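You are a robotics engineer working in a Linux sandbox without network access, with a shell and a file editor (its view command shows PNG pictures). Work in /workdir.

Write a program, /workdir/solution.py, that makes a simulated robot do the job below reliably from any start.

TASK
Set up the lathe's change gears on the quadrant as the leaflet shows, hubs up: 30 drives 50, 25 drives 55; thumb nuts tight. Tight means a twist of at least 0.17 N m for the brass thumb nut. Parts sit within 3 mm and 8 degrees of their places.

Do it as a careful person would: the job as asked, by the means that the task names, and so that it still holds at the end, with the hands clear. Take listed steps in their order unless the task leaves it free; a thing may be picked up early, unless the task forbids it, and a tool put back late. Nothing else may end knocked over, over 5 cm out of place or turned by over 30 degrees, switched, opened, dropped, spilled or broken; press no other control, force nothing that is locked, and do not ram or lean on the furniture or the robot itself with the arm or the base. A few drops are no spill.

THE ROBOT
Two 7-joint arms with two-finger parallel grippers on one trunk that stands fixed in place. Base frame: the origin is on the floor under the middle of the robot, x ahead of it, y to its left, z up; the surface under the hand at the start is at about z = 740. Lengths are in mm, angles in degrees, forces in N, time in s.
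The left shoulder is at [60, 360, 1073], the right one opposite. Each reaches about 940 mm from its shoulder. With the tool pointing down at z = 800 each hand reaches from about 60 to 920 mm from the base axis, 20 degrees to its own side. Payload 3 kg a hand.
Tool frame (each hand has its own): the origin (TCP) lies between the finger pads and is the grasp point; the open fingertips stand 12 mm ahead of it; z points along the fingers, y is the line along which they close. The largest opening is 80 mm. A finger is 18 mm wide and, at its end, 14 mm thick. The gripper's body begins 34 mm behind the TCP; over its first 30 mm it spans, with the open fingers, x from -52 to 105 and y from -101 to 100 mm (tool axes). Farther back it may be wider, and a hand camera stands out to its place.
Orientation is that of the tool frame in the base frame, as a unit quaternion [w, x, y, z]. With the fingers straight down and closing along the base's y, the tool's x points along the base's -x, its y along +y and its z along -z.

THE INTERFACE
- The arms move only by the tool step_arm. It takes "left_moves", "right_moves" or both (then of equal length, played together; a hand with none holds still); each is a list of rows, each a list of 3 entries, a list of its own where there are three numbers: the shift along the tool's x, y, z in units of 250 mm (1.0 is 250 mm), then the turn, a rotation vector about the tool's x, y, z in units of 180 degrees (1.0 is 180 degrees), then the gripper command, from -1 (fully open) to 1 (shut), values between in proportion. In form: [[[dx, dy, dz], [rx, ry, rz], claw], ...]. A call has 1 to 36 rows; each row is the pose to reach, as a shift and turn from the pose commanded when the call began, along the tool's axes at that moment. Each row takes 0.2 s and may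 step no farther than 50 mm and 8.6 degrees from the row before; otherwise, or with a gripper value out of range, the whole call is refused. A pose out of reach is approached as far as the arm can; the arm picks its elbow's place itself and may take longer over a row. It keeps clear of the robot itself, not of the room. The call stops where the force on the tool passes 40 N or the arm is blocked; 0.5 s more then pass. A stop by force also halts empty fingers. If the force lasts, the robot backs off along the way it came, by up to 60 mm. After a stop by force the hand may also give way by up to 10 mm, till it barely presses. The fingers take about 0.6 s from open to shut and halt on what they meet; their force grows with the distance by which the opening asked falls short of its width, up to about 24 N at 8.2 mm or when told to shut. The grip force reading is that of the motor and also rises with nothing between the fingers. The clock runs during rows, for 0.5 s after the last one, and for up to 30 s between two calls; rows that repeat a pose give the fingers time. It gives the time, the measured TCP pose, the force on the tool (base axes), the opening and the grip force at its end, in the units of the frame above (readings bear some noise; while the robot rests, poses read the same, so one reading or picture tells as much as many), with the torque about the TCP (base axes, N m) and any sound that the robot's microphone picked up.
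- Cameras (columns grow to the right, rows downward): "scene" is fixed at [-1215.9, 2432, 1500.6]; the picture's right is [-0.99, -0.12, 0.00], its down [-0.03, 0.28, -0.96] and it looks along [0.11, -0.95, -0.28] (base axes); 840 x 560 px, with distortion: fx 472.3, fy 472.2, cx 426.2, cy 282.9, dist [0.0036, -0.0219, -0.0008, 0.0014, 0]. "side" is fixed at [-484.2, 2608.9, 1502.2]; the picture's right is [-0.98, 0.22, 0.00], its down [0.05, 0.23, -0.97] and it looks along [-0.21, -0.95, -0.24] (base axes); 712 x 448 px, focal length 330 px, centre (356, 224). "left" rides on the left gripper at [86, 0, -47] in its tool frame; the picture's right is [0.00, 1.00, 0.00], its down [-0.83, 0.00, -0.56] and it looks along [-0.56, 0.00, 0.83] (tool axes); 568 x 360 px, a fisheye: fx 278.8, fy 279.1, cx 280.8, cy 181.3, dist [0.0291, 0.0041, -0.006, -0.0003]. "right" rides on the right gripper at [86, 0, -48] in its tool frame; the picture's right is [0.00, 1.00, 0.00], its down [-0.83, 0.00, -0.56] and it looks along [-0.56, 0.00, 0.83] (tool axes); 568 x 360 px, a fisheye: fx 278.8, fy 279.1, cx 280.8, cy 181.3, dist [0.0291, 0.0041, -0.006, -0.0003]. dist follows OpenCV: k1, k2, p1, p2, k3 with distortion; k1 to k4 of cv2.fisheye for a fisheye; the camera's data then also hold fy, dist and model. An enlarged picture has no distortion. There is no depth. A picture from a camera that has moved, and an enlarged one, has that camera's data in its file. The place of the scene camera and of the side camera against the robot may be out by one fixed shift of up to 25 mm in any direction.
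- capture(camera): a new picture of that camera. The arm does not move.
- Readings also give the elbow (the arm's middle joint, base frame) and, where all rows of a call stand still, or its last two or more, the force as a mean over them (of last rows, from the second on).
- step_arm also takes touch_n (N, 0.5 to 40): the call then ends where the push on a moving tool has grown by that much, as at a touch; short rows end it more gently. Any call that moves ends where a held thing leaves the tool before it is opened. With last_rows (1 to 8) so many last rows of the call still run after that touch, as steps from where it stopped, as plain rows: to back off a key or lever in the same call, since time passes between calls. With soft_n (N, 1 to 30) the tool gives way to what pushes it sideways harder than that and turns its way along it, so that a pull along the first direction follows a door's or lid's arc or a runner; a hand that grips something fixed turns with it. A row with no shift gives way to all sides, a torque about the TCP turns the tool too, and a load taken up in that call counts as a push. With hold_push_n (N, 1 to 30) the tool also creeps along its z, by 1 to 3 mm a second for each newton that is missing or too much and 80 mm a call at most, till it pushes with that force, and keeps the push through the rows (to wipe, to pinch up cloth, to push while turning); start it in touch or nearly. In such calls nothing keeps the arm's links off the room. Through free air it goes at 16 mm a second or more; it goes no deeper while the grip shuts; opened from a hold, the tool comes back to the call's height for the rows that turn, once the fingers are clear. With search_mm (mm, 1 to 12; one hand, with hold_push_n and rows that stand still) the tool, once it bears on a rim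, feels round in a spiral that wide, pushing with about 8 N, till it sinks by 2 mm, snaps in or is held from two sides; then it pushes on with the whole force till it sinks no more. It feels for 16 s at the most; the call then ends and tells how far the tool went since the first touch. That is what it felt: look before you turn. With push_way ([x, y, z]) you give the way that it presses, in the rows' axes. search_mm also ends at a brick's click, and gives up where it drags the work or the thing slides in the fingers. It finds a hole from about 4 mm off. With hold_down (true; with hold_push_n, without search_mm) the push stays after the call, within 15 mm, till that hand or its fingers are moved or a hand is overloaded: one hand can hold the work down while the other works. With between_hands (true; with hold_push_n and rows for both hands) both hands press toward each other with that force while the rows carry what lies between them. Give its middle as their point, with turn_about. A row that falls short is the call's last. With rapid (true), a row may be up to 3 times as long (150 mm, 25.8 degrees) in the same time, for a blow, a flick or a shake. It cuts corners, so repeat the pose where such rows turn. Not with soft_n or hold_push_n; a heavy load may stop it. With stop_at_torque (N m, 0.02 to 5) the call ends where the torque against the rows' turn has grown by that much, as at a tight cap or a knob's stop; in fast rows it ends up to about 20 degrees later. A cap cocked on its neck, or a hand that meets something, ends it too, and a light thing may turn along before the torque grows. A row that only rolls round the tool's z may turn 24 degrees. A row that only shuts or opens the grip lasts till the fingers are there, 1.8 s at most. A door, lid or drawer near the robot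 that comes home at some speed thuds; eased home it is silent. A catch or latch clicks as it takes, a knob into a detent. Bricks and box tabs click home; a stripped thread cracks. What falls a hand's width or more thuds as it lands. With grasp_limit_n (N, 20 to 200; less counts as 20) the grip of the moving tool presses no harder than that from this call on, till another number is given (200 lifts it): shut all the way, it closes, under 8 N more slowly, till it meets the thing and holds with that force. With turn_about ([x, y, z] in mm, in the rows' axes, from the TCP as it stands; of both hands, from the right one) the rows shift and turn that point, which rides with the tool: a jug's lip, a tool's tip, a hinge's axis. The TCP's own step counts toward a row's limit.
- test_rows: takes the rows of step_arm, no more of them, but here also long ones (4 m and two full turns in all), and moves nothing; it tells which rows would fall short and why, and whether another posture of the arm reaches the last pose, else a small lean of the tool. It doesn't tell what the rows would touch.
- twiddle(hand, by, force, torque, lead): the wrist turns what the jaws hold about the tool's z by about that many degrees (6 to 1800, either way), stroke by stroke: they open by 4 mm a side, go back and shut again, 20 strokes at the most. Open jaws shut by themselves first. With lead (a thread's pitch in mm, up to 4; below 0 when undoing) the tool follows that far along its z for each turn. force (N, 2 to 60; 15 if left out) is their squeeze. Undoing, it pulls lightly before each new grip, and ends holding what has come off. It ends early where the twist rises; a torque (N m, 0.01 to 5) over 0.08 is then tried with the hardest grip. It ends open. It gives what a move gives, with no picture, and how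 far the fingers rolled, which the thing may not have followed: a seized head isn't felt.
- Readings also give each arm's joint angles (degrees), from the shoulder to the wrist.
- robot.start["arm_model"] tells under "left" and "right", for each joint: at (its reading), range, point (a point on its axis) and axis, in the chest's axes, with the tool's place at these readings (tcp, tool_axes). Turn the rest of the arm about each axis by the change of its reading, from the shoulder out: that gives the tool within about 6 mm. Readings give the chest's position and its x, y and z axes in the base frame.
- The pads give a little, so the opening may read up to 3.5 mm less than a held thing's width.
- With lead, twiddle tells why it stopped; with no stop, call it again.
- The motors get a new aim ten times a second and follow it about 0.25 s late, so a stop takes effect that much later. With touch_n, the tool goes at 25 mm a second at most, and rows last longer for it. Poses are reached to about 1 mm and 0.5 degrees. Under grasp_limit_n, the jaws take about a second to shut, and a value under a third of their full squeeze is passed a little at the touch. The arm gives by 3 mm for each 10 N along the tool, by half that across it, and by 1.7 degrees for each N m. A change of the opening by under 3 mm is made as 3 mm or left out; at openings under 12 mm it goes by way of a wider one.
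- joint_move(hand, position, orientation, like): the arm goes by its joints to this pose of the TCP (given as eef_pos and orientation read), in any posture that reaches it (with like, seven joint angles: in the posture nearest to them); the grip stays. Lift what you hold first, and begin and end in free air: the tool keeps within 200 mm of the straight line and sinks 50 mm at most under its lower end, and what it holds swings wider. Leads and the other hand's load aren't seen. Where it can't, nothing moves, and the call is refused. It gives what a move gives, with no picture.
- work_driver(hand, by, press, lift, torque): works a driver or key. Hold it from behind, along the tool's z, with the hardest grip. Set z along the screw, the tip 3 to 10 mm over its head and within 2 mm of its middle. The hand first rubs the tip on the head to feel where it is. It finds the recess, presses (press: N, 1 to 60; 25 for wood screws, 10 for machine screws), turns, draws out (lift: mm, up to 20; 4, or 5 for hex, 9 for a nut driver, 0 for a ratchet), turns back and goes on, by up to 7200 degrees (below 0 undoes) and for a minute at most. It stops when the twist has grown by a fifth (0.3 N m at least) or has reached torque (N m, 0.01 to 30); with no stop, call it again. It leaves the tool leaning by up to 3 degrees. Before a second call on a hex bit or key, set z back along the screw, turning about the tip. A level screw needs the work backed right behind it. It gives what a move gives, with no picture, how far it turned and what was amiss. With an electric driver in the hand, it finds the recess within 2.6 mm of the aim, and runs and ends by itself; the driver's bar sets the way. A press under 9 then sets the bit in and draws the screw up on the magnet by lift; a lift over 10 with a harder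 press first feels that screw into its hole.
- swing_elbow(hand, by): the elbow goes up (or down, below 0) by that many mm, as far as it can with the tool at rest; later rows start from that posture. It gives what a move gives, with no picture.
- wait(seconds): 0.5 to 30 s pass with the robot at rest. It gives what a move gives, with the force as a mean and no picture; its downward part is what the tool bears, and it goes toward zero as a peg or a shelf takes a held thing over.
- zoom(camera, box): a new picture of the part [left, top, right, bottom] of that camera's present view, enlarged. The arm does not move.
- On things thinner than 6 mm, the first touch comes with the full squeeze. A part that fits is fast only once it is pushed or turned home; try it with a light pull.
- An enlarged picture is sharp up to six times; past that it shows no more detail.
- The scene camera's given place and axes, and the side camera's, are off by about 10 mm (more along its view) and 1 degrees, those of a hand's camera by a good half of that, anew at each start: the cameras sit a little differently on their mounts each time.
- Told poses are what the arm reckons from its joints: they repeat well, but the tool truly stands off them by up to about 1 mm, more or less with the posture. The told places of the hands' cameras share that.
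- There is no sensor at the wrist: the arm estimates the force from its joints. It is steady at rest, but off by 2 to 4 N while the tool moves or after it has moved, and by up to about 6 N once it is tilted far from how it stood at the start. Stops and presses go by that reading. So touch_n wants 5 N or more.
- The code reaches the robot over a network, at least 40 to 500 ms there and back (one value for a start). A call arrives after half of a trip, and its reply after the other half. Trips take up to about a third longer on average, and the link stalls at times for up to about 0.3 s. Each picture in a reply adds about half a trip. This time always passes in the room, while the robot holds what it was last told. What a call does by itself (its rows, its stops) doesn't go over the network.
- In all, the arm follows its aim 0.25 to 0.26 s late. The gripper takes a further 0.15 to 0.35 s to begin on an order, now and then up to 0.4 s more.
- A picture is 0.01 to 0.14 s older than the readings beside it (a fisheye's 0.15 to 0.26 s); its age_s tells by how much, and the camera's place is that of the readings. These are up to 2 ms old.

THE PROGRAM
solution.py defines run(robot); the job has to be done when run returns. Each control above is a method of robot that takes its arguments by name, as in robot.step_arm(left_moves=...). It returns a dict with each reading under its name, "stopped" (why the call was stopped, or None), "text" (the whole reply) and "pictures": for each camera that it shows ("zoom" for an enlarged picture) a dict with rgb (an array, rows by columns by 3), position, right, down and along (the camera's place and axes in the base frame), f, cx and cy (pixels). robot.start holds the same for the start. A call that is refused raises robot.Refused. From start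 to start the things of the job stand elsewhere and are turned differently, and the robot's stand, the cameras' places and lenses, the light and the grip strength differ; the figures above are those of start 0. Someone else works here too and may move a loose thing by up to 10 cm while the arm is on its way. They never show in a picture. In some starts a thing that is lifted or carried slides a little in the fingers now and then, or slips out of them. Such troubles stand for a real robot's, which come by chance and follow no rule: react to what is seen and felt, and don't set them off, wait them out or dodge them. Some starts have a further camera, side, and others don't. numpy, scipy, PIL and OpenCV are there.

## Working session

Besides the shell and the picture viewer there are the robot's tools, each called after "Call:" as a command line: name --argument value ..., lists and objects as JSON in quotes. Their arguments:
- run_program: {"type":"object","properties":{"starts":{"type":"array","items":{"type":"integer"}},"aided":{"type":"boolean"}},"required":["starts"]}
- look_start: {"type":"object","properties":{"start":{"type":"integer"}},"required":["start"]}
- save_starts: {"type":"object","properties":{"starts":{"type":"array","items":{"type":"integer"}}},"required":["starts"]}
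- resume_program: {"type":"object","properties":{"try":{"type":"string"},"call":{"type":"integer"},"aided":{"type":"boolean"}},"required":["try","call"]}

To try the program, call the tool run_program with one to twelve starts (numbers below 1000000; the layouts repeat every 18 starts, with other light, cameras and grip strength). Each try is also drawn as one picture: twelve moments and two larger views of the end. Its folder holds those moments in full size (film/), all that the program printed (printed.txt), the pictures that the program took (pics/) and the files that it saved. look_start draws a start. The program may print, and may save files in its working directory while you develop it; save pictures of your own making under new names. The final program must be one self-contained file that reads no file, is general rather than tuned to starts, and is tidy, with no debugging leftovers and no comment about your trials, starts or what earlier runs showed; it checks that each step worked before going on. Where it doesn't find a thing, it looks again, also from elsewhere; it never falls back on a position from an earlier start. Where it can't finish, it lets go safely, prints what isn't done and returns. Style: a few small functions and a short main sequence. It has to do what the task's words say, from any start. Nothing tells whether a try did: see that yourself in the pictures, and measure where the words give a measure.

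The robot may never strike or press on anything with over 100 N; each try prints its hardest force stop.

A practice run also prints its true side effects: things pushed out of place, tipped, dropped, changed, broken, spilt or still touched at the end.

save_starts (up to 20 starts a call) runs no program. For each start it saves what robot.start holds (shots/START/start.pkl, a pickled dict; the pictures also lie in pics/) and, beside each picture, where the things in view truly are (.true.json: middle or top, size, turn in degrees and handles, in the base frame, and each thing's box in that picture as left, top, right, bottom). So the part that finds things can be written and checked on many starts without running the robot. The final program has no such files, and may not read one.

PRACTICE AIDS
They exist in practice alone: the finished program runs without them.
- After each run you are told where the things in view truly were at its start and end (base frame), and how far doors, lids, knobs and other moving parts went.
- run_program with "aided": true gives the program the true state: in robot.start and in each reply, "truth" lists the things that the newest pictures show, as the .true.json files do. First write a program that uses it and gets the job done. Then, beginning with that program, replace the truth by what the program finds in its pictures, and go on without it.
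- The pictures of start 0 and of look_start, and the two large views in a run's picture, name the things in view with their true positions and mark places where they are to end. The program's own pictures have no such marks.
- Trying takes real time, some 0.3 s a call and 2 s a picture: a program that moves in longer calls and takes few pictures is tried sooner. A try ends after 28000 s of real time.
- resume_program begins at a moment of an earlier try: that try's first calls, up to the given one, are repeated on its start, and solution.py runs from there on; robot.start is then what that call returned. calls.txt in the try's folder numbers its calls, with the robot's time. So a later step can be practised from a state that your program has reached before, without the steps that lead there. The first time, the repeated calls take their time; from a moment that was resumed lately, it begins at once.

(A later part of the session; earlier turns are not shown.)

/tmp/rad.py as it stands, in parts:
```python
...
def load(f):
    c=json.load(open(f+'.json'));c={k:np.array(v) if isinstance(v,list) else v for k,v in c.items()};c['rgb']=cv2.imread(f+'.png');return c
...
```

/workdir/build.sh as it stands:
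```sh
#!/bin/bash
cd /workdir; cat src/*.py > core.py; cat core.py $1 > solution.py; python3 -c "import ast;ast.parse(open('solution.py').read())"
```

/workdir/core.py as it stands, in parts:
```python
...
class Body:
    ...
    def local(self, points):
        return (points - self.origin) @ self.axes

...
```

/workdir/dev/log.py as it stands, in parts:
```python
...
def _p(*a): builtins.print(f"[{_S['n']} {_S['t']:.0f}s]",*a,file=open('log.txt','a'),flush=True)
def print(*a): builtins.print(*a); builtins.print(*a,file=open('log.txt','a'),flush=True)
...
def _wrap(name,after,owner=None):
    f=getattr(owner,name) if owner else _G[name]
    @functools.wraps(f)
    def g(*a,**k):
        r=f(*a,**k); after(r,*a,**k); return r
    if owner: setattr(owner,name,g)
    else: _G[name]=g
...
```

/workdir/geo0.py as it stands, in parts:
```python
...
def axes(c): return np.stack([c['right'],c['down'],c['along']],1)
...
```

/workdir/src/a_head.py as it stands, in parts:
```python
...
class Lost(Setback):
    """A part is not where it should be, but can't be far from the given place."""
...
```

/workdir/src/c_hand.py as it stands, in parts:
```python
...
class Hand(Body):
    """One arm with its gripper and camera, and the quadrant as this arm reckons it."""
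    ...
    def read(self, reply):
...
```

```bash
cd /workdir && for r in 033 037 039 043; do for d in runs/${r}_start*; do f=$d/log.txt; [ -f $f ] || f=$d/printed.txt; python3 - "$f" <<'EOF'
import sys,re
L=open(sys.argv[1]).read().split('\n'); step=''
for i,l in enumerate(L):
    if '== STEP' in l: step=l.split('STEP ')[1]
    if l.startswith('Trying again') and 'no washer' not in l:
        prev=L[i-1]; m=re.search(r'step_arm (\w+) (\[.*?\])',prev)
        print(sys.argv[1][5:16],step,'|',l[14:60],'|',m.group(2) if m else re.sub(r'\s+',' ',prev)[:50])
EOF
done; done
```

```text
033_start10 spacer leadscrew | the spacer is no longer where it lay. | [79 148s] fit None 0.0
033_start12 25 tooth gear middle | the 25 tooth gear is not between the fingers. | [131 254s] feel 0.5 [ 657.72 -227.58 769.83] off [
033_start12 thumb nut leadscrew | the thumb nut needs a better hold. | [299 1018s] plan_place 0
033_start13 30 tooth gear spindle | the 30 tooth gear is not between the fingers. | [61 112s] feel 0.4 [774.24 200.89 770.38] off [-0.
033_start13 thumb nut leadscrew | the thumb nut needs a better hold. | [297 917s] plan_place 0
033_start13 thumb nut leadscrew | the right hand met something on its way. | [736.8, -298.3, 883.1]
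033_start13 thumb nut leadscrew | the right hand met something on its way. | [737.6, -301.7, 883.3]
033_start13 thumb nut leadscrew | the right hand met something on its way. | [742.6, -331.2, 880.8]
033_start13 thumb nut leadscrew | the right hand met something on its way. | [745.0, -335.0, 880.2]
033_start13 thumb nut leadscrew | the right hand met something on its way. | [743.9, -338.8, 879.3]
033_start13 thumb nut leadscrew | the right hand met something on its way. | [746.7, -342.7, 879.0]
033_start13 thumb nut leadscrew | the right hand met something on its way. | [746.0, -345.0, 877.3]
033_start14 50 tooth gear middle | the 50 tooth gear is not between the fingers. | [714.7, 183.3, 869.2]
033_start14 55 tooth gear leadscrew | the 55 tooth gear is not between the fingers. | [752.8, -220.6, 824.7]
033_start14 thumb nut leadscrew | the thumb nut needs a better hold. | [318 1046s] plan_place 0
033_start15 washer middle | the washer is not between the fingers. | [676.2, 86.7, 863.6]
033_start15 thumb nut leadscrew | the thumb nut is not between the fingers. | [546.0, -19.4, 864.2]
033_start15 thumb nut leadscrew | the thumb nut does not bite on the leadscrew s | [319 1254s] * twiddle left [681.3, 8.9, 841.2] [2.
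033_start15 thumb nut leadscrew | the thumb nut is not between the fingers. | [680.9, 8.5, 866.5]
033_start15 thumb nut leadscrew | the thumb nut does not bite on the leadscrew s | [350 1587s] * twiddle right [681.4, 8.5, 834.8] [0
033_start15 thumb nut leadscrew | the thumb nut has to be turned up. | [361 1612s] picked left yaw -24 pitch -24 w 22.8 t
033_start15 thumb nut leadscrew | the thumb nut has to be turned up. | [377 1650s] picked left yaw 0 pitch -24 w 23.1 thu
033_start16 thumb nut leadscrew | the thumb nut is not between the fingers. | [556.2, 42.7, 866.0]
033_start16 thumb nut leadscrew | the fingers met something beside the thumb nut | [299 993s] feel 6.7 [572.77 42.08 754.53] off [1.3
033_start16 thumb nut leadscrew | the fingers met something beside the thumb nut | [317 1032s] feel 6.8 [572.69 42.01 754.61] off [1.
033_start16 thumb nut leadscrew | the fingers met something beside the thumb nut | [335 1070s] feel 7.1 [572.92 42.18 754.01] off [0.
033_start16 thumb nut leadscrew | the fingers met something beside the thumb nut | [353 1108s] feel 7.2 [572.67 42.46 754. ] off [0.6
033_start16 thumb nut leadscrew | the fingers met something beside the thumb nut | [371 1146s] feel 7.2 [572.69 42.35 754.05] off [1.
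033_start16 thumb nut leadscrew | the fingers met something beside the thumb nut | [389 1184s] feel 7.1 [572.48 42.06 754.22] off [ 1
033_start16 thumb nut leadscrew | the fingers met something beside the thumb nut | [407 1221s] feel 6.9 [572.56 41.98 754.42] off [1.
033_start16 thumb nut leadscrew | the fingers met something beside the thumb nut | [425 1259s] feel 7.1 [572.75 42.22 754.32] off [1.
033_start16 thumb nut leadscrew | the fingers met something beside the thumb nut | [443 1298s] feel 7.5 [572.81 42.39 753.94] off [ 1
033_start16 thumb nut leadscrew | the fingers met something beside the thumb nut | [461 1337s] feel 7.3 [572.76 42.2 753.94] off [ 1.
037_start18 spacer spindle | the spacer is not between the fingers. | [821.4, 137.6, 863.7]
037_start18 25 tooth gear middle | the 25 tooth gear needs a better hold. | [153 289s] plan_place None
037_start18 55 tooth gear leadscrew | the 55 tooth gear is not between the fingers. | [764.9, -106.4, 869.2]
037_start18 thumb nut middle | the left hand fell short of its aim. | [603.3, -178.5, 870.8]
037_start18 thumb nut leadscrew | the thumb nut is no longer where it lay. | [340 1068s] fit None 0.0
037_start18 thumb nut leadscrew | the thumb nut is no longer where it lay. | [352 1090s] fit None 0.0
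037_start18 thumb nut leadscrew | the thumb nut is no longer where it lay. | [373 1131s] fit None 0.0
037_start18 thumb nut leadscrew | the thumb nut is no longer where it lay. | [386 1156s] fit None 0.0
037_start18 thumb nut leadscrew | the thumb nut is no longer where it lay. | [406 1195s] fit None 0.0
037_start18 thumb nut leadscrew | the thumb nut is no longer where it lay. | [418 1217s] fit None 0.0
037_start18 thumb nut leadscrew | the thumb nut is no longer where it lay. | [440 1262s] fit None 0.0
037_start18 thumb nut leadscrew | the thumb nut is no longer where it lay. | [452 1284s] fit None 0.0
037_start18 thumb nut leadscrew | the thumb nut is no longer where it lay. | [472 1323s] fit None 0.0
037_start18 thumb nut leadscrew | the thumb nut is no longer where it lay. | [484 1345s] fit None 0.0
037_start18 thumb nut leadscrew | the thumb nut is no longer where it lay. | [505 1384s] fit None 0.0
037_start19 25 tooth gear middle | the 25 tooth gear is not between the fingers. | [130 222s] feel 0.7 [ 641.02 -118.31 770.62] off [
037_start22 25 tooth gear middle | the 25 tooth gear is not between the fingers. | [134 227s] feel 0.4 [ 678.74 -184.9 771.07] off [-
037_start24 spacer leadscrew | the spacer is not between the fingers. | [82 155s] feel 0.9 [679.03 238.07 767.95] off [ 0.
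037_start49 thumb nut leadscrew | the thumb nut needs a better hold. | [291 969s] plan_place 4
039_start25 55 tooth gear leadscrew | the 55 tooth gear is not between the fingers. | [753.4, -173.8, 865.9]
039_start25 washer spindle | the washer is not between the fingers. | [680.4, 101.1, 863.7]
039_start26 spacer leadscrew | the spacer is not between the fingers. | [666.1, 132.1, 869.8]
039_start26 50 tooth gear middle | the 50 tooth gear is not between the fingers. | [720.4, 356.9, 863.3]
039_start27 spacer leadscrew | the spacer is not between the fingers. | [83 164s] feel 0.3 [630.79 195.01 767.86] off [ 0.
039_start28 spacer spindle | the spacer is not between the fingers. | [120 211s] feel 0.5 [660.32 340.98 768.74] off [-0
039_start28 55 tooth gear leadscrew | the 55 tooth gear is not between the fingers. | [828.9, -207.6, 865.8]
039_start28 washer leadscrew | the washer is not between the fingers. | [635.3, 259.5, 852.1]
039_start29 50 tooth gear middle | the 50 tooth gear is not between the fingers. | [710.3, 173.2, 869.6]
039_start29 spacer spindle | the spacer is no longer where it lay. | [135 263s] fit None 0.0
039_start32 spacer leadscrew | the spacer is no longer where it lay. | [81 146s] fit None 0.0
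039_start32 spacer leadscrew | the spacer is no longer where it lay. | [92 166s] fit None 0.0
039_start32 spacer leadscrew | the spacer is not between the fingers. | [109 200s] feel 0.5 [771.93 135.02 767.84] off [-0
039_start32 thumb nut leadscrew | the thumb nut needs a better hold. | [307 863s] plan_place 0
039_start32 thumb nut leadscrew | the thumb nut is not between the fingers. | [613.9, -17.0, 865.3]
039_start33 thumb nut leadscrew | the thumb nut is not between the fingers. | [285 1001s] feel 0.3 [509.2 -71.77 755.56] off [ 0
039_start36 50 tooth gear middle | the 50 tooth gear is not between the fingers. | [101 181s] feel 0.8 [828.17 331.15 771.18] off [ 0
039_start36 25 tooth gear middle | the 25 tooth gear needs a better hold. | [154 269s] plan_place None
039_start39 spacer leadscrew | the spacer is no longer where it lay. | [80 145s] fit None 0.0
039_start39 spacer spindle | the spacer is not between the fingers. | [131 234s] feel 0.8 [689.36 197.86 768.83] off [ 0
039_start39 55 tooth gear leadscrew | the 55 tooth gear is no longer where it lay. | [180 314s] fit 55 tooth gear [ 750.37 -191.4 770.4
039_start39 thumb nut leadscrew | the thumb nut needs a better hold. | [330 1035s] plan_place 0
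043_start40 30 tooth gear spindle | the 30 tooth gear is not between the fingers. | [66 137s] feel 0.8 [568.98 239.14 771.52] off [0.4
043_start41 25 tooth gear middle | the 25 tooth gear needs a better hold. | [138 237s] plan_place None
043_start45 30 tooth gear spindle | the 30 tooth gear is not between the fingers. | [605.1, 364.6, 824.3]
043_start45 thumb nut leadscrew | the thumb nut is not between the fingers. | [499.9, -63.6, 866.2]
043_start47 spacer leadscrew | the spacer is not between the fingers. | [82 154s] feel 0.6 [604.28 355.35 769.7 ] off [-0.
043_start48 thumb nut leadscrew | the thumb nut needs a better hold. | [287 1017s] plan_place 0
```

```bash
cd /workdir && python3 -c "
import json;d=json.load(open('shots/17/pics/000_left.true.json')) if __import__('os').path.exists('shots/17/pics/000_left.true.json') else None;print(str(d)[:900])"; ls shots/17 shots/17/pics | head -20; cat resume.sh; ls dev
```

```text
{'time_s': 0.0, 'things': [{'name': 'twenty five tooth gear', 'centre': [781.0, 1.0, 757.0], 'size': [34.0, 34.0, 17.0], 'yaw': 156.0, 'tilt': 0, 'foot_top_z': [749.0, 766.0], 'box': [138, 171, 156, 190]}, {'name': 'thirty tooth gear', 'centre': [782.0, 248.0, 757.0], 'size': [40.0, 40.0, 17.0], 'yaw': 155.0, 'tilt': 0, 'foot_top_z': [749.0, 766.0], 'box': [272, 169, 296, 190]}, {'name': 'fifty tooth gear', 'centre': [766.0, 345.0, 757.0], 'size': [65.0, 65.0, 17.0], 'yaw': -77.0, 'tilt': 0, 'foot_top_z': [749.0, 766.0], 'box': [322, 154, 361, 189]}, {'name': 'fifty five tooth gear', 'centre': [740.0, -195.0, 757.0], 'size': [71.0, 71.0, 17.0], 'yaw': -90.0, 'tilt': 0, 'foot_top_z': [749.0, 766.0], 'box': [46, 146, 76, 179]}, {'name': 'bronze spacer', 'centre': [625.0, 336.0, 757.0], 'size': [22.0, 22.0, 17.0], 'yaw': 43.0, 'tilt': 0, 'foot_top_z':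 [749.0, 766.0], 'box': [336, 80, 354, 9
shots/17:
pics
start.pkl

shots/17/pics:
000_left.json
000_left.png
000_left.true.json
000_right.json
000_right.png
000_right.true.json
000_scene.json
000_scene.png
000_scene.true.json
000_side.json
000_side.png
000_side.true.json
#!/bin/bash
# resume.sh RUN_DIR CALL : builds a solution.py that goes on from that state
cd /workdir
python3 - "$1" "$2" <<'P' > dev/_tail.py
import sys,base64,zlib
b=base64.b64encode(zlib.compress(open(f"runs/{sys.argv[1]}/state{int(sys.argv[2]):03d}.pkl",'rb').read())).decode()
print(open('dev/log.py').read())
print(f"def run(robot):\n    _S['n']={int(sys.argv[2])}; r=_R(robot); work(_restore(r,'{b}')); _p('END')")
P
./build.sh dev/_tail.py
_tail.py
far.pkl
forearm.py
log.py
o_parts.py
rows.pkl
shelf.py
t_elbow.py
t_looks.py
t_survey.py
t_swing.py
t_teeth.py
t_teeth2.py
util.py
v1.py
v10.py
v11.py
v12.py
v13.py
v2.py
v3.py
v4.py
v5.py
v6.py
v7.py
v8.py
v9.py
```

```bash
cd /workdir && cat > dev/drop.py <<'EOF'


# fault injection (dev only): open the jaws once in each step, somewhere on the way
_D={'arm':None,'rng':None,'truth':{}}
_play=Hand.play
def _play2(self,poses,**o):
    if self.held and _D['arm'] and not o:
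        d=poses[-1][0]-self.origin
        if _D['arm']=='lift' and d[2]>30 or _D['arm']=='carry' and np.hypot(*d[:2])>25:
            _D['arm']=None; k=int(_D['rng'].integers(1,len(poses)))
            rows=[[list(self.local(p)/250),list(Rotation.from_matrix(self.axes.T@a).as_rotvec()/np.pi),1 if i<k else 1-(2*self.held.kind.radius+4)/40] for i,(p,a) in enumerate(poses[:k+4])]
            rows+=[rows[-1]]*(k+4-len(rows))
            kind=self.held.kind; self.read(self.robot.step_arm(**{self.name+'_moves':rows})); self.held=None
            self.read(self.robot.wait(seconds=1)); _p('DROP',kind.name,self.origin); _D['drop']=kind
            raise Lost(f"the {kind.name} is not between the fingers",self.origin)
    return _play(self,poses,**o)
Hand.play=_play2
_mount2=mount
def mount(bench,kind,stud):
    _D['arm']='lift' if _D['rng'].random()<0.15 else 'carry'
    return _mount2(bench,kind,stud)
def _truth(r,b,h,c,wanted=None,*a,**k):
    if not wanted: return
    key={25:'twenty five',30:'thirty',50:'fifty tooth',55:'fifty five'}.get(wanted.teeth,wanted.name)
    t=_S.get('truth') or []
    t=t['things'] if isinstance(t,dict) else t
    _p('TRUTH',[(x['centre'],x.get('tilt')) for x in t if key in x['name']])
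_wrap('scan',_truth,Bench)
class _T:
    def __init__(s,r): s._r=r; s.start=r.start; s.Refused=r.Refused
    def __getattr__(s,n):
        f=getattr(s._r,n)
        def g(**k):
            o=f(**k)
            if n=='capture': _S['truth']=o.get('truth')
            return o
        return g
_run2=run
def run(robot):
    _D['rng']=np.random.default_rng(int(robot.start['pictures']['left']['rgb'].sum()))
    _run2(_T(robot))
EOF
cat dev/log.py dev/drop.py > dev/_tail.py; ./build.sh dev/_tail.py
```

```text
(no output)
```

Call:
run_program --starts '[109,110,111,112]' --aided true

```text
start 109: the program ran to its end; ended at 1146 s after 547 calls; force stops 0; side effects: none; picture: runs/044_start109/film.png
truly, at the start (base frame, mm): twenty five tooth gear middle [641.0, -118.0, 757.0], turned 103.0 degrees; thirty tooth gear middle [724.0, 206.0, 757.0], turned 178.0 degrees; fifty tooth gear middle [565.0, 337.0, 757.0], turned 132.0 degrees; fifty five tooth gear middle [778.0, -246.0, 757.0], turned 39.0 degrees; bronze spacer middle [777.0, 119.0, 757.0], turned -100.0 degrees; bronze spacer middle [764.0, 295.0, 757.0], turned 165.0 degrees; black stud washer middle [585.0, 260.0, 759.0], turned -90.0 degrees; black stud washer middle [585.0, 200.0, 759.0], turned -90.0 degrees; black stud washer middle [585.0, 140.0, 759.0], turned -90.0 degrees; brass thumb nut middle [499.0, 15.0, 746.0], turned 17.0 degrees; brass thumb nut middle [500.0, -46.0, 746.0], turned 113.0 degrees; brass thumb nut middle [599.0, 67.0, 755.0], turned 32.0 degrees; forty tooth gear middle [645.0, -195.0, 757.0], turned -90.0 degrees; gear quadrant middle [690.0, 55.0, 790.0], turned -90.0 degrees; gear kit board middle [670.0, 55.0, 751.0], turned -90.0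 degrees; yellow duster middle [678.0, 525.0, 766.0], its own corners [[653.0, 480.0, 741.0], [568.0, 539.0, 744.0], [713.0, 518.0, 810.0], [729.0, 438.0, 747.0]], 19% lying open
truly, at the end (base frame, mm): thirty tooth gear middle [683.0, 101.0, 789.0], turned 175.0 degrees; fifty tooth gear middle [704.0, 55.0, 789.0], turned 76.0 degrees; fifty five tooth gear middle [683.0, 10.0, 806.0], turned 124.0 degrees; bronze spacer middle [683.0, 101.0, 806.0], turned -79.0 degrees; black stud washer middle [683.0, 101.0, 817.0], turned -78.0 degrees; brass thumb nut middle [499.0, 15.0, 746.0], turned 17.0 degrees; brass thumb nut middle [500.0, -46.0, 746.0], turned 113.0 degrees; brass thumb nut middle [599.0, 67.0, 755.0], turned 32.0 degrees; forty tooth gear middle [645.0, -195.0, 757.0], turned -90.0 degrees; yellow duster middle [678.0, 525.0, 765.0], its own corners [[653.0, 480.0, 741.0], [568.0, 539.0, 744.0], [714.0, 516.0, 808.0], [718.0, 450.0, 741.0]], 19% lying open; gear quadrant middle [690.0, 55.0, 790.0], turned -90.0 degrees; gear leaflet middle [931.0, 39.0, 873.0], turned -91.0 degrees; gear kit board middle [670.0, 55.0, 751.0], turned -90.0 degrees
Trying again: the 30 tooth gear is not between the fingers.
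Trying again: the spacer is not between the fingers.
Trying again: the 50 tooth gear is not between the fingers.
Trying again: the spacer is not between the fingers.
Trying again: the 25 tooth gear is not between the fingers.
Trying again: the 55 tooth gear is not between the fingers.
Trying again: the washer is not between the fingers.
Trying again: the washer is no longer where it lay.
Trying again: the washer is not between the fingers.
Trying again: no washer is to be seen.
Stopped: no washer is to be seen. Not done: washer on the leadscrew stud, thumb nut on the spindle stud, thumb nut on the middle stud, thumb nut on the leadscrew stud

start 110: the program ran to its end; ended at 556 s after 313 calls; force stops 0; side effects: none; picture: runs/044_start110/film.png
truly, at the start (base frame, mm): twenty five tooth gear middle [690.0, -78.0, 757.0], turned -102.0 degrees; thirty tooth gear middle [684.0, 328.0, 757.0], turned -154.0 degrees; fifty tooth gear middle [767.0, 363.0, 757.0], turned -89.0 degrees; fifty five tooth gear middle [790.0, -195.0, 757.0], turned -90.0 degrees; bronze spacer middle [784.0, 261.0, 757.0], turned 13.0 degrees; bronze spacer middle [672.0, 267.0, 757.0], turned 175.0 degrees; black stud washer middle [635.0, 260.0, 759.0], turned -90.0 degrees; black stud washer middle [635.0, 200.0, 759.0], turned -90.0 degrees; black stud washer middle [635.0, 140.0, 759.0], turned -90.0 degrees; brass thumb nut middle [619.0, -153.0, 755.0], turned 178.0 degrees; brass thumb nut middle [506.0, -22.0, 746.0], turned -146.0 degrees; brass thumb nut middle [552.0, 116.0, 746.0], turned 122.0 degrees; gear kit board middle [720.0, 55.0, 751.0], turned -90.0 degrees; gear quadrant middle [740.0, 55.0, 790.0], turned -90.0 degrees; yellow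 duster middle [728.0, 525.0, 766.0], its own corners [[703.0, 480.0, 741.0], [618.0, 539.0, 744.0], [763.0, 518.0, 810.0], [779.0, 438.0, 747.0]], 19% lying open; forty tooth gear middle [695.0, -195.0, 757.0], turned -90.0 degrees
truly, at the end (base frame, mm): twenty five tooth gear middle [690.0, -78.0, 757.0], turned -102.0 degrees; thirty tooth gear middle [733.0, 101.0, 789.0], turned -132.0 degrees; fifty tooth gear middle [754.0, 55.0, 789.0], turned -144.0 degrees; fifty five tooth gear middle [790.0, -195.0, 757.0], turned -90.0 degrees; bronze spacer middle [865.0, 140.0, 755.0], turned 10.0 degrees; bronze spacer middle [733.0, 9.0, 789.0], turned -176.0 degrees; black stud washer middle [635.0, 260.0, 759.0], turned -90.0 degrees; black stud washer middle [635.0, 200.0, 759.0], turned -90.0 degrees; black stud washer middle [635.0, 140.0, 759.0], turned -90.0 degrees; brass thumb nut middle [619.0, -153.0, 755.0], turned 178.0 degrees; brass thumb nut middle [506.0, -22.0, 746.0], turned -146.0 degrees; brass thumb nut middle [552.0, 116.0, 746.0], turned 122.0 degrees; forty tooth gear middle [695.0, -195.0, 757.0], turned -90.0 degrees; yellow duster middle [728.0, 525.0, 766.0], its own corners [[703.0, 480.0, 741.0], [618.0, 539.0, 744.0], [763.0, 518.0, 810.0], [779.0, 438.0, 747.0]], 19% lying open; gear quadrant middle [740.0, 55.0, 790.0], turned -90.0 degrees; gear kit board middle [720.0, 55.0, 751.0], turned -90.0 degrees
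Trying again: the 30 tooth gear is not between the fingers.
Trying again: the spacer is not between the fingers.
Trying again: the 50 tooth gear is not between the fingers.
Trying again: the left hand does not get at the spacer.
Trying again: the left hand does not get at the spacer.
Trying again: the left hand does not get at the spacer.
Trying again: the left hand does not get at the spacer.
Trying again: the left hand does not get at the spacer.
Trying again: the left hand does not get at the spacer.
Trying again: the left hand does not get at the spacer.
Trying again: the left hand does not get at the spacer.
Trying again: the left hand does not get at the spacer.
Trying again: the left hand does not get at the spacer.
Trying again: the left hand does not get at the spacer.
Trying again: the left hand does not get at the spacer.
Trying again: the left hand does not get at the spacer.
Trying again: the left hand does not get at the spacer.
Trying again: the left hand does not get at the spacer.
Stopped: the left hand does not get at the spacer. Not done: spacer on the spindle stud, 25 tooth gear on the middle stud, 55 tooth gear on the leadscrew stud, washer on the spindle stud, washer on the middle stud, washer on the leadscrew stud, thumb nut on the spindle stud, thumb nut on the middle stud, thumb nut on the leadscrew stud

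start 111: the program ran to its end; ended at 1477 s after 796 calls; force stops 0; side effects: none; picture: runs/044_start111/film.png
truly, at the start (base frame, mm): twenty five tooth gear middle [776.0, -124.0, 757.0], turned -70.0 degrees; thirty tooth gear middle [530.0, 204.0, 756.0], turned -91.0 degrees; fifty tooth gear middle [734.0, 274.0, 757.0], turned 143.0 degrees; fifty five tooth gear middle [740.0, -195.0, 757.0], turned -90.0 degrees; bronze spacer middle [689.0, 198.0, 757.0], turned -36.0 degrees; bronze spacer middle [629.0, 345.0, 757.0], turned -117.0 degrees; black stud washer middle [585.0, 260.0, 759.0], turned -90.0 degrees; black stud washer middle [585.0, 200.0, 759.0], turned -90.0 degrees; black stud washer middle [585.0, 140.0, 759.0], turned -90.0 degrees; brass thumb nut middle [470.0, 45.0, 746.0], turned -22.0 degrees; brass thumb nut middle [557.0, -131.0, 755.0], turned 19.0 degrees; brass thumb nut middle [525.0, 110.0, 751.0], turned -50.0 degrees; gear quadrant middle [690.0, 55.0, 790.0], turned -90.0 degrees; gear kit board middle [670.0, 55.0, 751.0], turned -90.0 degrees; yellow duster middle [678.0, 525.0, 766.0], its own corners [[654.0, 479.0, 741.0], [568.0, 539.0, 744.0], [713.0, 518.0, 810.0], [729.0, 438.0, 747.0]], 19% lying open; forty tooth gear middle [645.0, -195.0, 757.0], turned -90.0 degrees
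truly, at the end (base frame, mm): twenty five tooth gear middle [776.0, -124.0, 757.0], turned -70.0 degrees; thirty tooth gear middle [683.0, 101.0, 789.0], turned 158.0 degrees; fifty tooth gear middle [429.0, -74.0, 748.0], turned -15.0 degrees; fifty five tooth gear middle [740.0, -195.0, 757.0], turned -90.0 degrees; bronze spacer middle [683.0, 10.0, 789.0], turned -5.0 degrees; black stud washer middle [585.0, 260.0, 759.0], turned -90.0 degrees; black stud washer middle [585.0, 200.0, 759.0], turned -90.0 degrees; black stud washer middle [585.0, 140.0, 759.0], turned -90.0 degrees; brass thumb nut middle [470.0, 45.0, 746.0], turned -22.0 degrees; brass thumb nut middle [557.0, -131.0, 755.0], turned 19.0 degrees; brass thumb nut middle [525.0, 110.0, 751.0], turned -49.0 degrees; forty tooth gear middle [645.0, -195.0, 757.0], turned -90.0 degrees; yellow duster middle [678.0, 525.0, 766.0], its own corners [[654.0, 479.0, 741.0], [568.0, 539.0, 744.0], [713.0, 518.0, 810.0], [729.0, 438.0, 747.0]], 19% lying open; gear quadrant middle [690.0, 56.0, 790.0], turned -90.0 degrees; gear kit board middle [670.0, 55.0, 751.0], turned -90.0 degrees
Trying again: the 30 tooth gear is not between the fingers.
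Trying again: the 30 tooth gear is not between the fingers.
Trying again: the spacer is not between the fingers.
Trying again: the 50 tooth gear is not between the fingers.
Trying again: the 50 tooth gear does not go down the middle stud.
Trying again: the 50 tooth gear does not go down the middle stud.
Trying again: the 50 tooth gear does not go down the middle stud.
Trying again: the 50 tooth gear does not go down the middle stud.
Trying again: the 50 tooth gear does not go down the middle stud.
Trying again: the 50 tooth gear does not go down the middle stud.
Trying again: the 50 tooth gear does not go down the middle stud.
Trying again: the 50 tooth gear does not go down the middle stud.
Trying again: the 50 tooth gear does not go down the middle stud.
Trying again: the 50 tooth gear does not go down the middle stud.
Trying again: the 50 tooth gear does not go down the middle stud.
Trying again: the 50 tooth gear does not go down the middle stud.
Trying again: the 50 tooth gear does not go down the middle stud.
Trying again: the 50 tooth gear does not go down the middle stud.
Stopped: the 50 tooth gear does not go down the middle stud. Not done: 50 tooth gear on the middle stud, spacer on the spindle stud, 25 tooth gear on the middle stud, 55 tooth gear on the leadscrew stud, washer on the spindle stud, washer on the middle stud, washer on the leadscrew stud, thumb nut on the spindle stud, thumb nut on the middle stud, thumb nut on the leadscrew stud

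start 112: the program ran to its end; ended at 1274 s after 579 calls; force stops 0; side effects: gears washer0 on the floor; picture: runs/044_start112/film.png
truly, at the start (base frame, mm): twenty five tooth gear middle [678.0, -185.0, 757.0], turned 112.0 degrees; thirty tooth gear middle [568.0, 239.0, 757.0], turned -166.0 degrees; fifty tooth gear middle [740.0, 205.0, 757.0], turned -90.0 degrees; fifty five tooth gear middle [740.0, -318.0, 757.0], turned 139.0 degrees; bronze spacer middle [543.0, 104.0, 757.0], turned 10.0 degrees; bronze spacer middle [785.0, 33.0, 757.0], turned 84.0 degrees; black stud washer middle [585.0, 160.0, 759.0], turned -90.0 degrees; black stud washer middle [585.0, 100.0, 759.0], turned -90.0 degrees; black stud washer middle [585.0, 40.0, 759.0], turned -90.0 degrees; brass thumb nut middle [426.0, -166.0, 746.0], turned -113.0 degrees; brass thumb nut middle [565.0, -140.0, 755.0], turned 61.0 degrees; brass thumb nut middle [537.0, -223.0, 755.0], turned -160.0 degrees; forty tooth gear middle [645.0, -295.0, 757.0], turned -90.0 degrees; gear kit board middle [670.0, -45.0, 751.0], turned -90.0 degrees; gear quadrant middle [690.0, -45.0, 790.0], turned -90.0 degrees
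truly, at the end (base frame, mm): thirty tooth gear middle [683.0, 1.0, 789.0], turned -97.0 degrees; fifty tooth gear middle [704.0, -45.0, 789.0], turned -135.0 degrees; fifty five tooth gear middle [683.0, -90.0, 806.0], turned -123.0 degrees; bronze spacer middle [683.0, 1.0, 806.0], turned 179.0 degrees; bronze spacer middle [683.0, -90.0, 789.0], turned 108.0 degrees; black stud washer middle [683.0, 0.0, 817.0], turned -62.0 degrees; brass thumb nut middle [426.0, -166.0, 746.0], turned -113.0 degrees; brass thumb nut middle [565.0, -140.0, 755.0], turned 61.0 degrees; brass thumb nut middle [537.0, -223.0, 755.0], turned -160.0 degrees; forty tooth gear middle [645.0, -295.0, 757.0], turned -90.0 degrees; gear quadrant middle [690.0, -45.0, 790.0], turned -90.0 degrees; yellow duster middle [678.0, 425.0, 766.0], its own corners [[654.0, 380.0, 741.0], [568.0, 439.0, 744.0], [713.0, 418.0, 810.0], [729.0, 338.0, 747.0]], 19% lying open; gear kit board middle [670.0, -45.0, 751.0], turned -90.0 degrees; gear leaflet middle [921.0, -36.0, 873.0], turned -89.0 degrees
Trying again: the 30 tooth gear is not between the fingers.
Trying again: the spacer is not between the fingers.
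Trying again: the 50 tooth gear is not between the fingers.
Trying again: the spacer has to be turned up.
Trying again: the spacer is not between the fingers.
Trying again: the 25 tooth gear is not between the fingers.
Trying again: the 55 tooth gear is not between the fingers.
Trying again: the washer is not between the fingers.
Trying again: the washer is not between the fingers.
Trying again: no washer is to be seen.
Stopped: no washer is to be seen. Not done: washer on the leadscrew stud, thumb nut on the spindle stud, thumb nut on the middle stud, thumb nut on the leadscrew stud
```

```bash
cd /workdir; for s in 109 110 111 112; do echo "## $s"; grep -A3 "DROP" runs/044_start$s/log.txt | grep -v "^--" | grep "DROP" | cut -c1-110; grep TRUTH runs/044_start$s/log.txt | head -12 | cut -c1-200; done
```

```text
## 109
[67 144s] DROP 30 tooth gear [682.8 100.5 872.2]
[86 182s] DROP spacer [683.5  10.  869.3]
[105 219s] DROP 50 tooth gear [655.5 155.7 870.7]
[140 288s] DROP spacer [777.3 120.1 865.7]
[172 347s] DROP 25 tooth gear [ 641.6 -117.9  847. ]
[212 427s] DROP 55 tooth gear [687.1   1.3 871.3]
[250 510s] DROP washer [648.3 114.3 863.7]
[300 609s] DROP washer [701.8  67.1 863.3]
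[72 146s] TRUTH [([683.0, 101.0, 789.0], 0)]
[91 184s] TRUTH [([777.0, 119.0, 757.0], 0), ([683.0, 10.0, 789.0], 0)]
[111 221s] TRUTH [([627.0, 219.0, 757.0], 0)]
[143 290s] TRUTH [([778.0, 120.0, 757.0], 0), ([683.0, 10.0, 789.0], 0)]
[180 351s] TRUTH [([640.0, -117.0, 757.0], 0)]
[219 430s] TRUTH [([699.0, -50.0, 775.0], 33)]
[256 512s] TRUTH [([585.0, 260.0, 759.0], 0), ([675.0, 259.0, 751.0], 180), ([612.0, 129.0, 751.0], 0)]
[269 540s] TRUTH [([585.0, 260.0, 759.0], 0), ([675.0, 259.0, 751.0], 180), ([612.0, 129.0, 751.0], 0)]
[308 611s] TRUTH [([683.0, 101.0, 817.0], 0), ([709.0, 450.0, 743.0], 176), ([612.0, 129.0, 751.0], 0)]
[334 666s] TRUTH [([683.0, 101.0, 817.0], 0), ([709.0, 450.0, 743.0], 176), ([703.0, 55.0, 817.0], 0)]
[337 677s] TRUTH [([683.0, 101.0, 817.0], 0), ([709.0, 450.0, 743.0], 176), ([703.0, 55.0, 817.0], 0)]
[342 685s] TRUTH [([683.0, 101.0, 817.0], 0), ([709.0, 450.0, 743.0], 176), ([703.0, 55.0, 817.0], 0)]
## 110
[67 129s] DROP 30 tooth gear [683.9 327.7 865.9]
[103 191s] DROP spacer [736.1  30.9 870.6]
[143 261s] DROP 50 tooth gear [761.4 231.7 869.2]
[72 131s] TRUTH [([683.0, 328.0, 757.0], 0)]
[112 193s] TRUTH [([865.0, 140.0, 755.0], 120), ([672.0, 267.0, 757.0], 0)]
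[148 263s] TRUTH [([763.0, 302.0, 757.0], 0)]
[201 348s] TRUTH [([865.0, 140.0, 755.0], 121), ([733.0, 9.0, 789.0], 0)]
[203 359s] TRUTH [([865.0, 140.0, 755.0], 121), ([733.0, 9.0, 789.0], 0)]
[208 365s] TRUTH [([865.0, 140.0, 755.0], 121), ([733.0, 9.0, 789.0], 0)]
[210 372s] TRUTH [([865.0, 140.0, 755.0], 121), ([733.0, 9.0, 789.0], 0)]
[247 427s] TRUTH [([865.0, 140.0, 755.0], 121), ([733.0, 9.0, 789.0], 0)]
[249 438s] TRUTH [([865.0, 140.0, 755.0], 121), ([733.0, 9.0, 789.0], 0)]
[254 443s] TRUTH [([865.0, 140.0, 755.0], 121), ([733.0, 9.0, 789.0], 0)]
[257 450s] TRUTH [([865.0, 140.0, 755.0], 121), ([733.0, 9.0, 789.0], 0)]
[294 508s] TRUTH [([865.0, 140.0, 755.0], 121), ([733.0, 9.0, 789.0], 0)]
## 111
[87 167s] DROP 30 tooth gear [641.2 135.  871.6]
[125 242s] DROP spacer [680.8  26.3 870.2]
[163 311s] DROP 50 tooth gear [703.8  55.5 871.6]
[72 133s] TRUTH [([485.0, 263.0, 748.0], 0)]
[92 169s] TRUTH [([600.0, 170.0, 757.0], 0)]
[132 244s] TRUTH [([689.0, 198.0, 757.0], 0), ([674.0, 66.0, 783.0], 0)]
[170 315s] TRUTH [([704.0, 55.0, 800.0], 2)]
[331 615s] TRUTH [([430.0, -74.0, 748.0], 0)]
[333 624s] TRUTH [([430.0, -74.0, 748.0], 0)]
[338 630s] TRUTH [([430.0, -74.0, 748.0], 0)]
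[340 637s] TRUTH [([430.0, -74.0, 748.0], 0)]
[540 1000s] TRUTH [([429.0, -75.0, 748.0], 0)]
[542 1007s] TRUTH [([429.0, -75.0, 748.0], 0)]
[546 1013s] TRUTH [([429.0, -75.0, 748.0], 0)]
[548 1018s] TRUTH [([429.0, -75.0, 748.0], 0)]
## 112
[70 158s] DROP 30 tooth gear [684.1   0.6 873.4]
[107 235s] DROP spacer [682.  -90.4 872.3]
[145 313s] DROP 50 tooth gear [720.4  69.6 870.7]
[198 427s] DROP spacer [447.2 -43.9 866.5]
[232 498s] DROP 25 tooth gear [703.7 -45.5 870.9]
[252 539s] DROP 55 tooth gear [684.8 -93.4 870.9]
[291 620s] DROP washer [683.1   0.  863.3]
[313 670s] DROP washer [675.6   2.  861.9]
[76 160s] TRUTH [([661.0, 39.0, 777.0], 20)]
[114 238s] TRUTH [([618.0, -44.0, 760.0], 90), ([785.0, 33.0, 757.0], 0)]
[152 316s] TRUTH [([730.0, 134.0, 757.0], 0)]
[179 375s] TRUTH [([618.0, -44.0, 760.0], 90), ([683.0, -90.0, 789.0], 0)]
[181 388s] TRUTH [([618.0, -44.0, 760.0], 90), ([683.0, -90.0, 789.0], 0)]
[187 395s] TRUTH [([618.0, -44.0, 760.0], 90), ([683.0, -90.0, 789.0], 0)]
[189 406s] TRUTH [([618.0, -44.0, 760.0], 90), ([683.0, -90.0, 789.0], 0)]
[201 430s] TRUTH [([401.0, -36.0, 748.0], 0), ([683.0, -90.0, 789.0], 0)]
[238 500s] TRUTH [([704.0, -45.0, 806.0], 0)]
[259 541s] TRUTH [([698.0, -156.0, 774.0], 30)]
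[298 623s] TRUTH [([585.0, 160.0, 759.0], 0), ([585.0, 100.0, 759.0], 0), ([683.0, 0.0, 817.0], 0)]
[321 674s] TRUTH [([-119.0, -229.0, 2.0], 180), ([585.0, 100.0, 759.0], 0), ([683.0, 0.0, 817.0], 0)]
```

```bash
cd /workdir && awk '/STEP 30/,/STEP spacer lead/' runs/044_start111/log.txt | grep -v " id " | cut -c1-170 | tail -14; awk '/STEP 50/,0' runs/044_start111/log.txt | grep -v " id \| hold " | cut -c1-190 | head -75
```

```text
[96 182s] INSPECT spindle 30 tooth gear None
[99 191s]   fit 30 tooth gear [599.81 169.33 765.34] ax [0.   0.01 1.  ] ph -0.0 0.94
[102 197s] feel 0.3 [599.82 169.36 770.19] off [0.28 0.14 0.01] F [-0.3, -1.8, -1.2]
[104 201s] picked right yaw 92 pitch 0 w 22.1 30 tooth gear [0.16 0.28 4.86] ax [-0.01  0.   -1.  ] ph -85.7
[105 201s]   fit 30 tooth gear [599.27 169.42 861.16] ax [-0.01  0.    1.  ] ph -2.5 0.84
[105 201s] hold 30 tooth gear [0.27 0.17 5.04] ax [-0.  0. -1.] ph -86.4 w 22.1
[105 201s] plan_place 0
[107 207s] sight [ 0.05  0.09 -0.08] 0.04
[108 207s]   fit 30 tooth gear [682.53  99.81 866.05] ax [0. 0. 1.] ph -93.2 0.86
[108 207s] hold 30 tooth gear [0.25 0.11 5.05] ax [ 0.  0. -1.] ph -86.3 w 22.1
[110 212s] feel 0.5 [682.72  99.4  801.5 ] off [0.28 0.1  0.4 ] F [1.3, -0.3, 2.8]
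[114 217s]   fit 30 tooth gear [682.61  99.37 796.7 ] ax [0. 0. 1.] ph 0.0 0.68
[114 217s] INSPECT spindle 30 tooth gear [ 0.12 -0.03  0.18]
[114 217s] == STEP spacer leadscrew
[153 291s] == STEP 50 tooth gear middle
[155 295s]   fit 50 tooth gear [733.99 273.85 765.77] ax [ 0.01 -0.    1.  ] ph -0.0 0.91
[158 301s] feel 0.6 [734.02 273.83 770.63] off [ 0.28  0.07 -0.53] F [0.0, 2.6, -0.2]
[160 305s] picked left yaw -8 pitch 0 w 22.6 50 tooth gear [ 0.3  -0.11  4.33] ax [-0.01  0.   -1.  ] ph 173.1
[161 305s]   fit 50 tooth gear [733.76 274.08 861.37] ax [0.   0.01 1.  ] ph -0.9 0.87
[161 305s] plan_place -52
[163 311s] DROP 50 tooth gear [703.8  55.5 871.6]
Trying again: the 50 tooth gear is not between the fingers.
[170 315s] TRUTH [([704.0, 55.0, 800.0], 2)]
[172 328s]   fit 50 tooth gear [704.08  54.6  808.  ] ax [ 0.03 -0.02  1.  ] ph 0.0 0.7
[172 328s] INSPECT middle 50 tooth gear [-0.15  0.13 10.71]
[175 337s]   fit 50 tooth gear [704.24  54.03 807.1 ] ax [ 0.04 -0.02  1.  ] ph 0.0 0.72
[178 342s] feel 0.9 [704.44  53.95 812.26] off [-0.34  0.65  0.44] F [1.7, 0.4, 0.8]
[180 346s] picked right yaw 60 pitch 0 w 22.1 50 tooth gear [ 0.46 -0.39  5.59] ax [-0.01 -0.04 -1.  ] ph -119.4
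[181 346s]   fit 50 tooth gear [704.36  53.86 859.11] ax [ 0.01 -0.01  1.  ] ph -0.5 0.86
[181 346s] plan_place -52
[183 352s] sight [0.18 0.12 0.19] -0.02
[184 352s]   fit 50 tooth gear [703.77  54.28 867.01] ax [-0.01  0.    1.  ] ph -109.6 0.86
[186 358s]    * step_arm right [704.5, 53.1, 812.8] [0.6, -0.8, -0.2] 22.1 stopped in row 15 (right hand): the force on the tool changed by as much as was asked; the []
[186 358s] feel 10.3 [703.66  53.57 802.5 ] off [ 0.84 -0.47 10.3 ] F [0.6, -0.8, -0.2]
[187 359s]    * step_arm right [704.5, 53.2, 812.9] [0.2, -0.6, 0.1] 22.1 stopped in row 3 (right hand): the force on the tool changed by as much as was asked; the  []
[187 359s] feel 10.4 [703.66  53.57 802.5 ] off [ 0.84 -0.37 10.4 ] F [0.2, -0.6, 0.1]
[190 362s] sight [0.   0.15 0.1 ] -0.06
[191 362s]   fit 50 tooth gear [703.39  53.82 866.67] ax [ 0.02 -0.02  1.  ] ph -109.2 0.85
[193 368s]    * step_arm right [704.5, 53.7, 812.7] [0.0, -0.9, 0.3] 22.1 stopped in row 14 (right hand): the force on the tool changed by as much as was asked; the []
[193 368s] feel 10.5 [703.55  53.87 802.25] off [ 0.95 -0.17 10.45] F [0.0, -0.9, 0.3]
[194 369s]    * step_arm right [704.4, 53.7, 812.6] [-0.5, -1.3, 0.8] 22.1 stopped in row 4 (right hand): the force on the tool changed by as much as was asked; the  []
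[194 369s] feel 10.4 [703.55  53.87 802.25] off [ 0.85 -0.17 10.35] F [-0.5, -1.3, 0.8]
[197 372s] sight [0.07 0.18 0.13] -0.02
[198 372s]   fit 50 tooth gear [703.67  53.61 867.18] ax [ 0.04 -0.04  1.  ] ph -108.5 0.84
[200 378s]    * step_arm right [704.0, 53.9, 812.7] [2.2, -0.1, 0.1] 22.1 stopped in row 14 (right hand): the force on the tool changed by as much as was asked; the []
[200 378s] feel 10.5 [703.5   54.16 802.17] off [ 0.5  -0.26 10.53] F [2.2, -0.1, 0.1]
[201 379s]    * step_arm right [704.0, 53.9, 812.6] [1.6, -0.1, 0.8] 22.1 stopped in row 3 (right hand): the force on the tool changed by as much as was asked; the  []
[201 379s] feel 10.4 [703.5   54.16 802.17] off [ 0.5  -0.26 10.43] F [1.6, -0.1, 0.8]
Trying again: the 50 tooth gear does not go down the middle stud.
[203 382s] plan_place 0
[206 392s] feel 0.3 [429.3  -75.11 761.77] off [0.2  0.21 0.03] F [1.0, -0.9, -0.3]
[208 396s] aside 0 -3 50 tooth gear [429.46 -74.94 757.25] ax [0.   0.01 1.  ] ph -56.3
[210 399s]   fit None 0.0
[212 402s]   fit None 0.0
[212 402s] INSPECT middle 50 tooth gear None
[214 407s]   fit 50 tooth gear [429.5  -74.68 756.32] ax [0.01 0.01 1.  ] ph 0.0 0.92
[217 413s] feel 1.0 [429.53 -74.65 761.2 ] off [-0.43  0.25  0.9 ] F [-0.5, -0.2, 2.2]
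[219 417s] picked right yaw 36 pitch 0 w 22.3 50 tooth gear [-0.13 -0.47  5.78] ax [-0.01  0.   -1.  ] ph -145.3
[220 417s]   fit 50 tooth gear [429.83 -74.55 859.91] ax [0. 0. 1.] ph 1.4 0.88
[220 417s] plan_place -52
[222 423s] sight [-0.06  0.26  0.05] -0.04
[223 423s]   fit 50 tooth gear [704.02  54.22 865.94] ax [ 0.01 -0.    1.  ] ph -86.7 0.86
[225 428s]    * step_arm right [703.5, 54.5, 812.8] [0.7, -1.4, 1.3] 22.1 stopped in row 14 (right hand): the force on the tool changed by as much as was asked; the []
[225 428s] feel 10.7 [703.2   54.37 802.13] off [ 0.3   0.13 10.67] F [0.7, -1.4, 1.3]
[226 430s]    * step_arm right [703.5, 54.5, 812.8] [-0.1, -1.2, 1.0] 22.1 stopped in row 4 (right hand): the force on the tool changed by as much as was asked; the  []
[226 430s] feel 10.7 [703.2   54.37 802.13] off [ 0.3   0.13 10.67] F [-0.1, -1.2, 1.0]
[229 433s] sight [0.2  0.16 0.26] -0.06
[230 433s]   fit 50 tooth gear [704.8   53.81 867.12] ax [ 0.03 -0.02  1.  ] ph -86.6 0.84
[232 439s]    * step_arm right [703.5, 54.6, 812.5] [1.6, -0.4, 1.3] 22.1 stopped in row 14 (right hand): the force on the tool changed by as much as was asked; the []
[232 439s] feel 10.2 [702.97  55.05 802.32] off [ 0.53 -0.45 10.18] F [1.6, -0.4, 1.3]
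[233 440s]    * step_arm right [703.4, 54.7, 812.5] [1.2, -0.3, 1.5] 22.1 stopped in row 3 (right hand): the force on the tool changed by as much as was asked; the  []
[233 440s] feel 10.2 [702.97  55.05 802.32] off [ 0.43 -0.35 10.18] F [1.2, -0.3, 1.5]
[236 443s] sight [0.08 0.11 0.03] -0.03
[237 443s]   fit 50 tooth gear [703.72  54.18 866.51] ax [ 0.04 -0.04  1.  ] ph -88.4 0.86
[239 449s]    * step_arm right [703.4, 55.0, 812.3] [0.9, 0.6, 0.3] 22.1 stopped in row 15 (right hand): the force on the tool changed by as much as was asked; the []
[239 449s] feel 10.4 [702.75  55.02 801.87] off [ 0.65 -0.02 10.43] F [0.9, 0.6, 0.3]
[240 450s]    * step_arm right [703.4, 55.0, 812.3] [1.1, 0.1, 0.7] 22.1 stopped in row 3 (right hand): the force on the tool changed by as much as was asked; the  []
[240 450s] feel 10.4 [702.75  55.02 801.87] off [ 0.65 -0.02 10.43] F [1.1, 0.1, 0.7]
Trying again: the 50 tooth gear does not go down the middle stud.
[242 453s] plan_place 0
[245 463s] feel 1.1 [428.09 -75.15 761.48] off [-0.59  0.65  0.72] F [1.7, -0.7, -0.4]
[247 466s] aside 0 -3 50 tooth gear [429.46 -74.96 757.17] ax [-0.    0.01  1.  ] ph -35.7
[249 470s]   fit None 0.0
[251 473s]   fit None 0.0
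[251 473s] INSPECT middle 50 tooth gear None
[253 478s]   fit 50 tooth gear [429.01 -74.45 755.92] ax [0. 0. 1.] ph 0.0 0.92
[256 484s] feel 0.4 [429.02 -74.43 760.75] off [-0.12  0.33  0.25] F [3.3, -1.0, -0.1]
[258 488s] picked right yaw 36 pitch 0 w 22.3 50 tooth gear [ 0.11 -0.36  5.08] ax [-0.  0. -1.] ph -144.3
[259 488s]   fit 50 tooth gear [428.53 -74.47 861.2 ] ax [0. 0. 1.] ph 0.3 0.88
```

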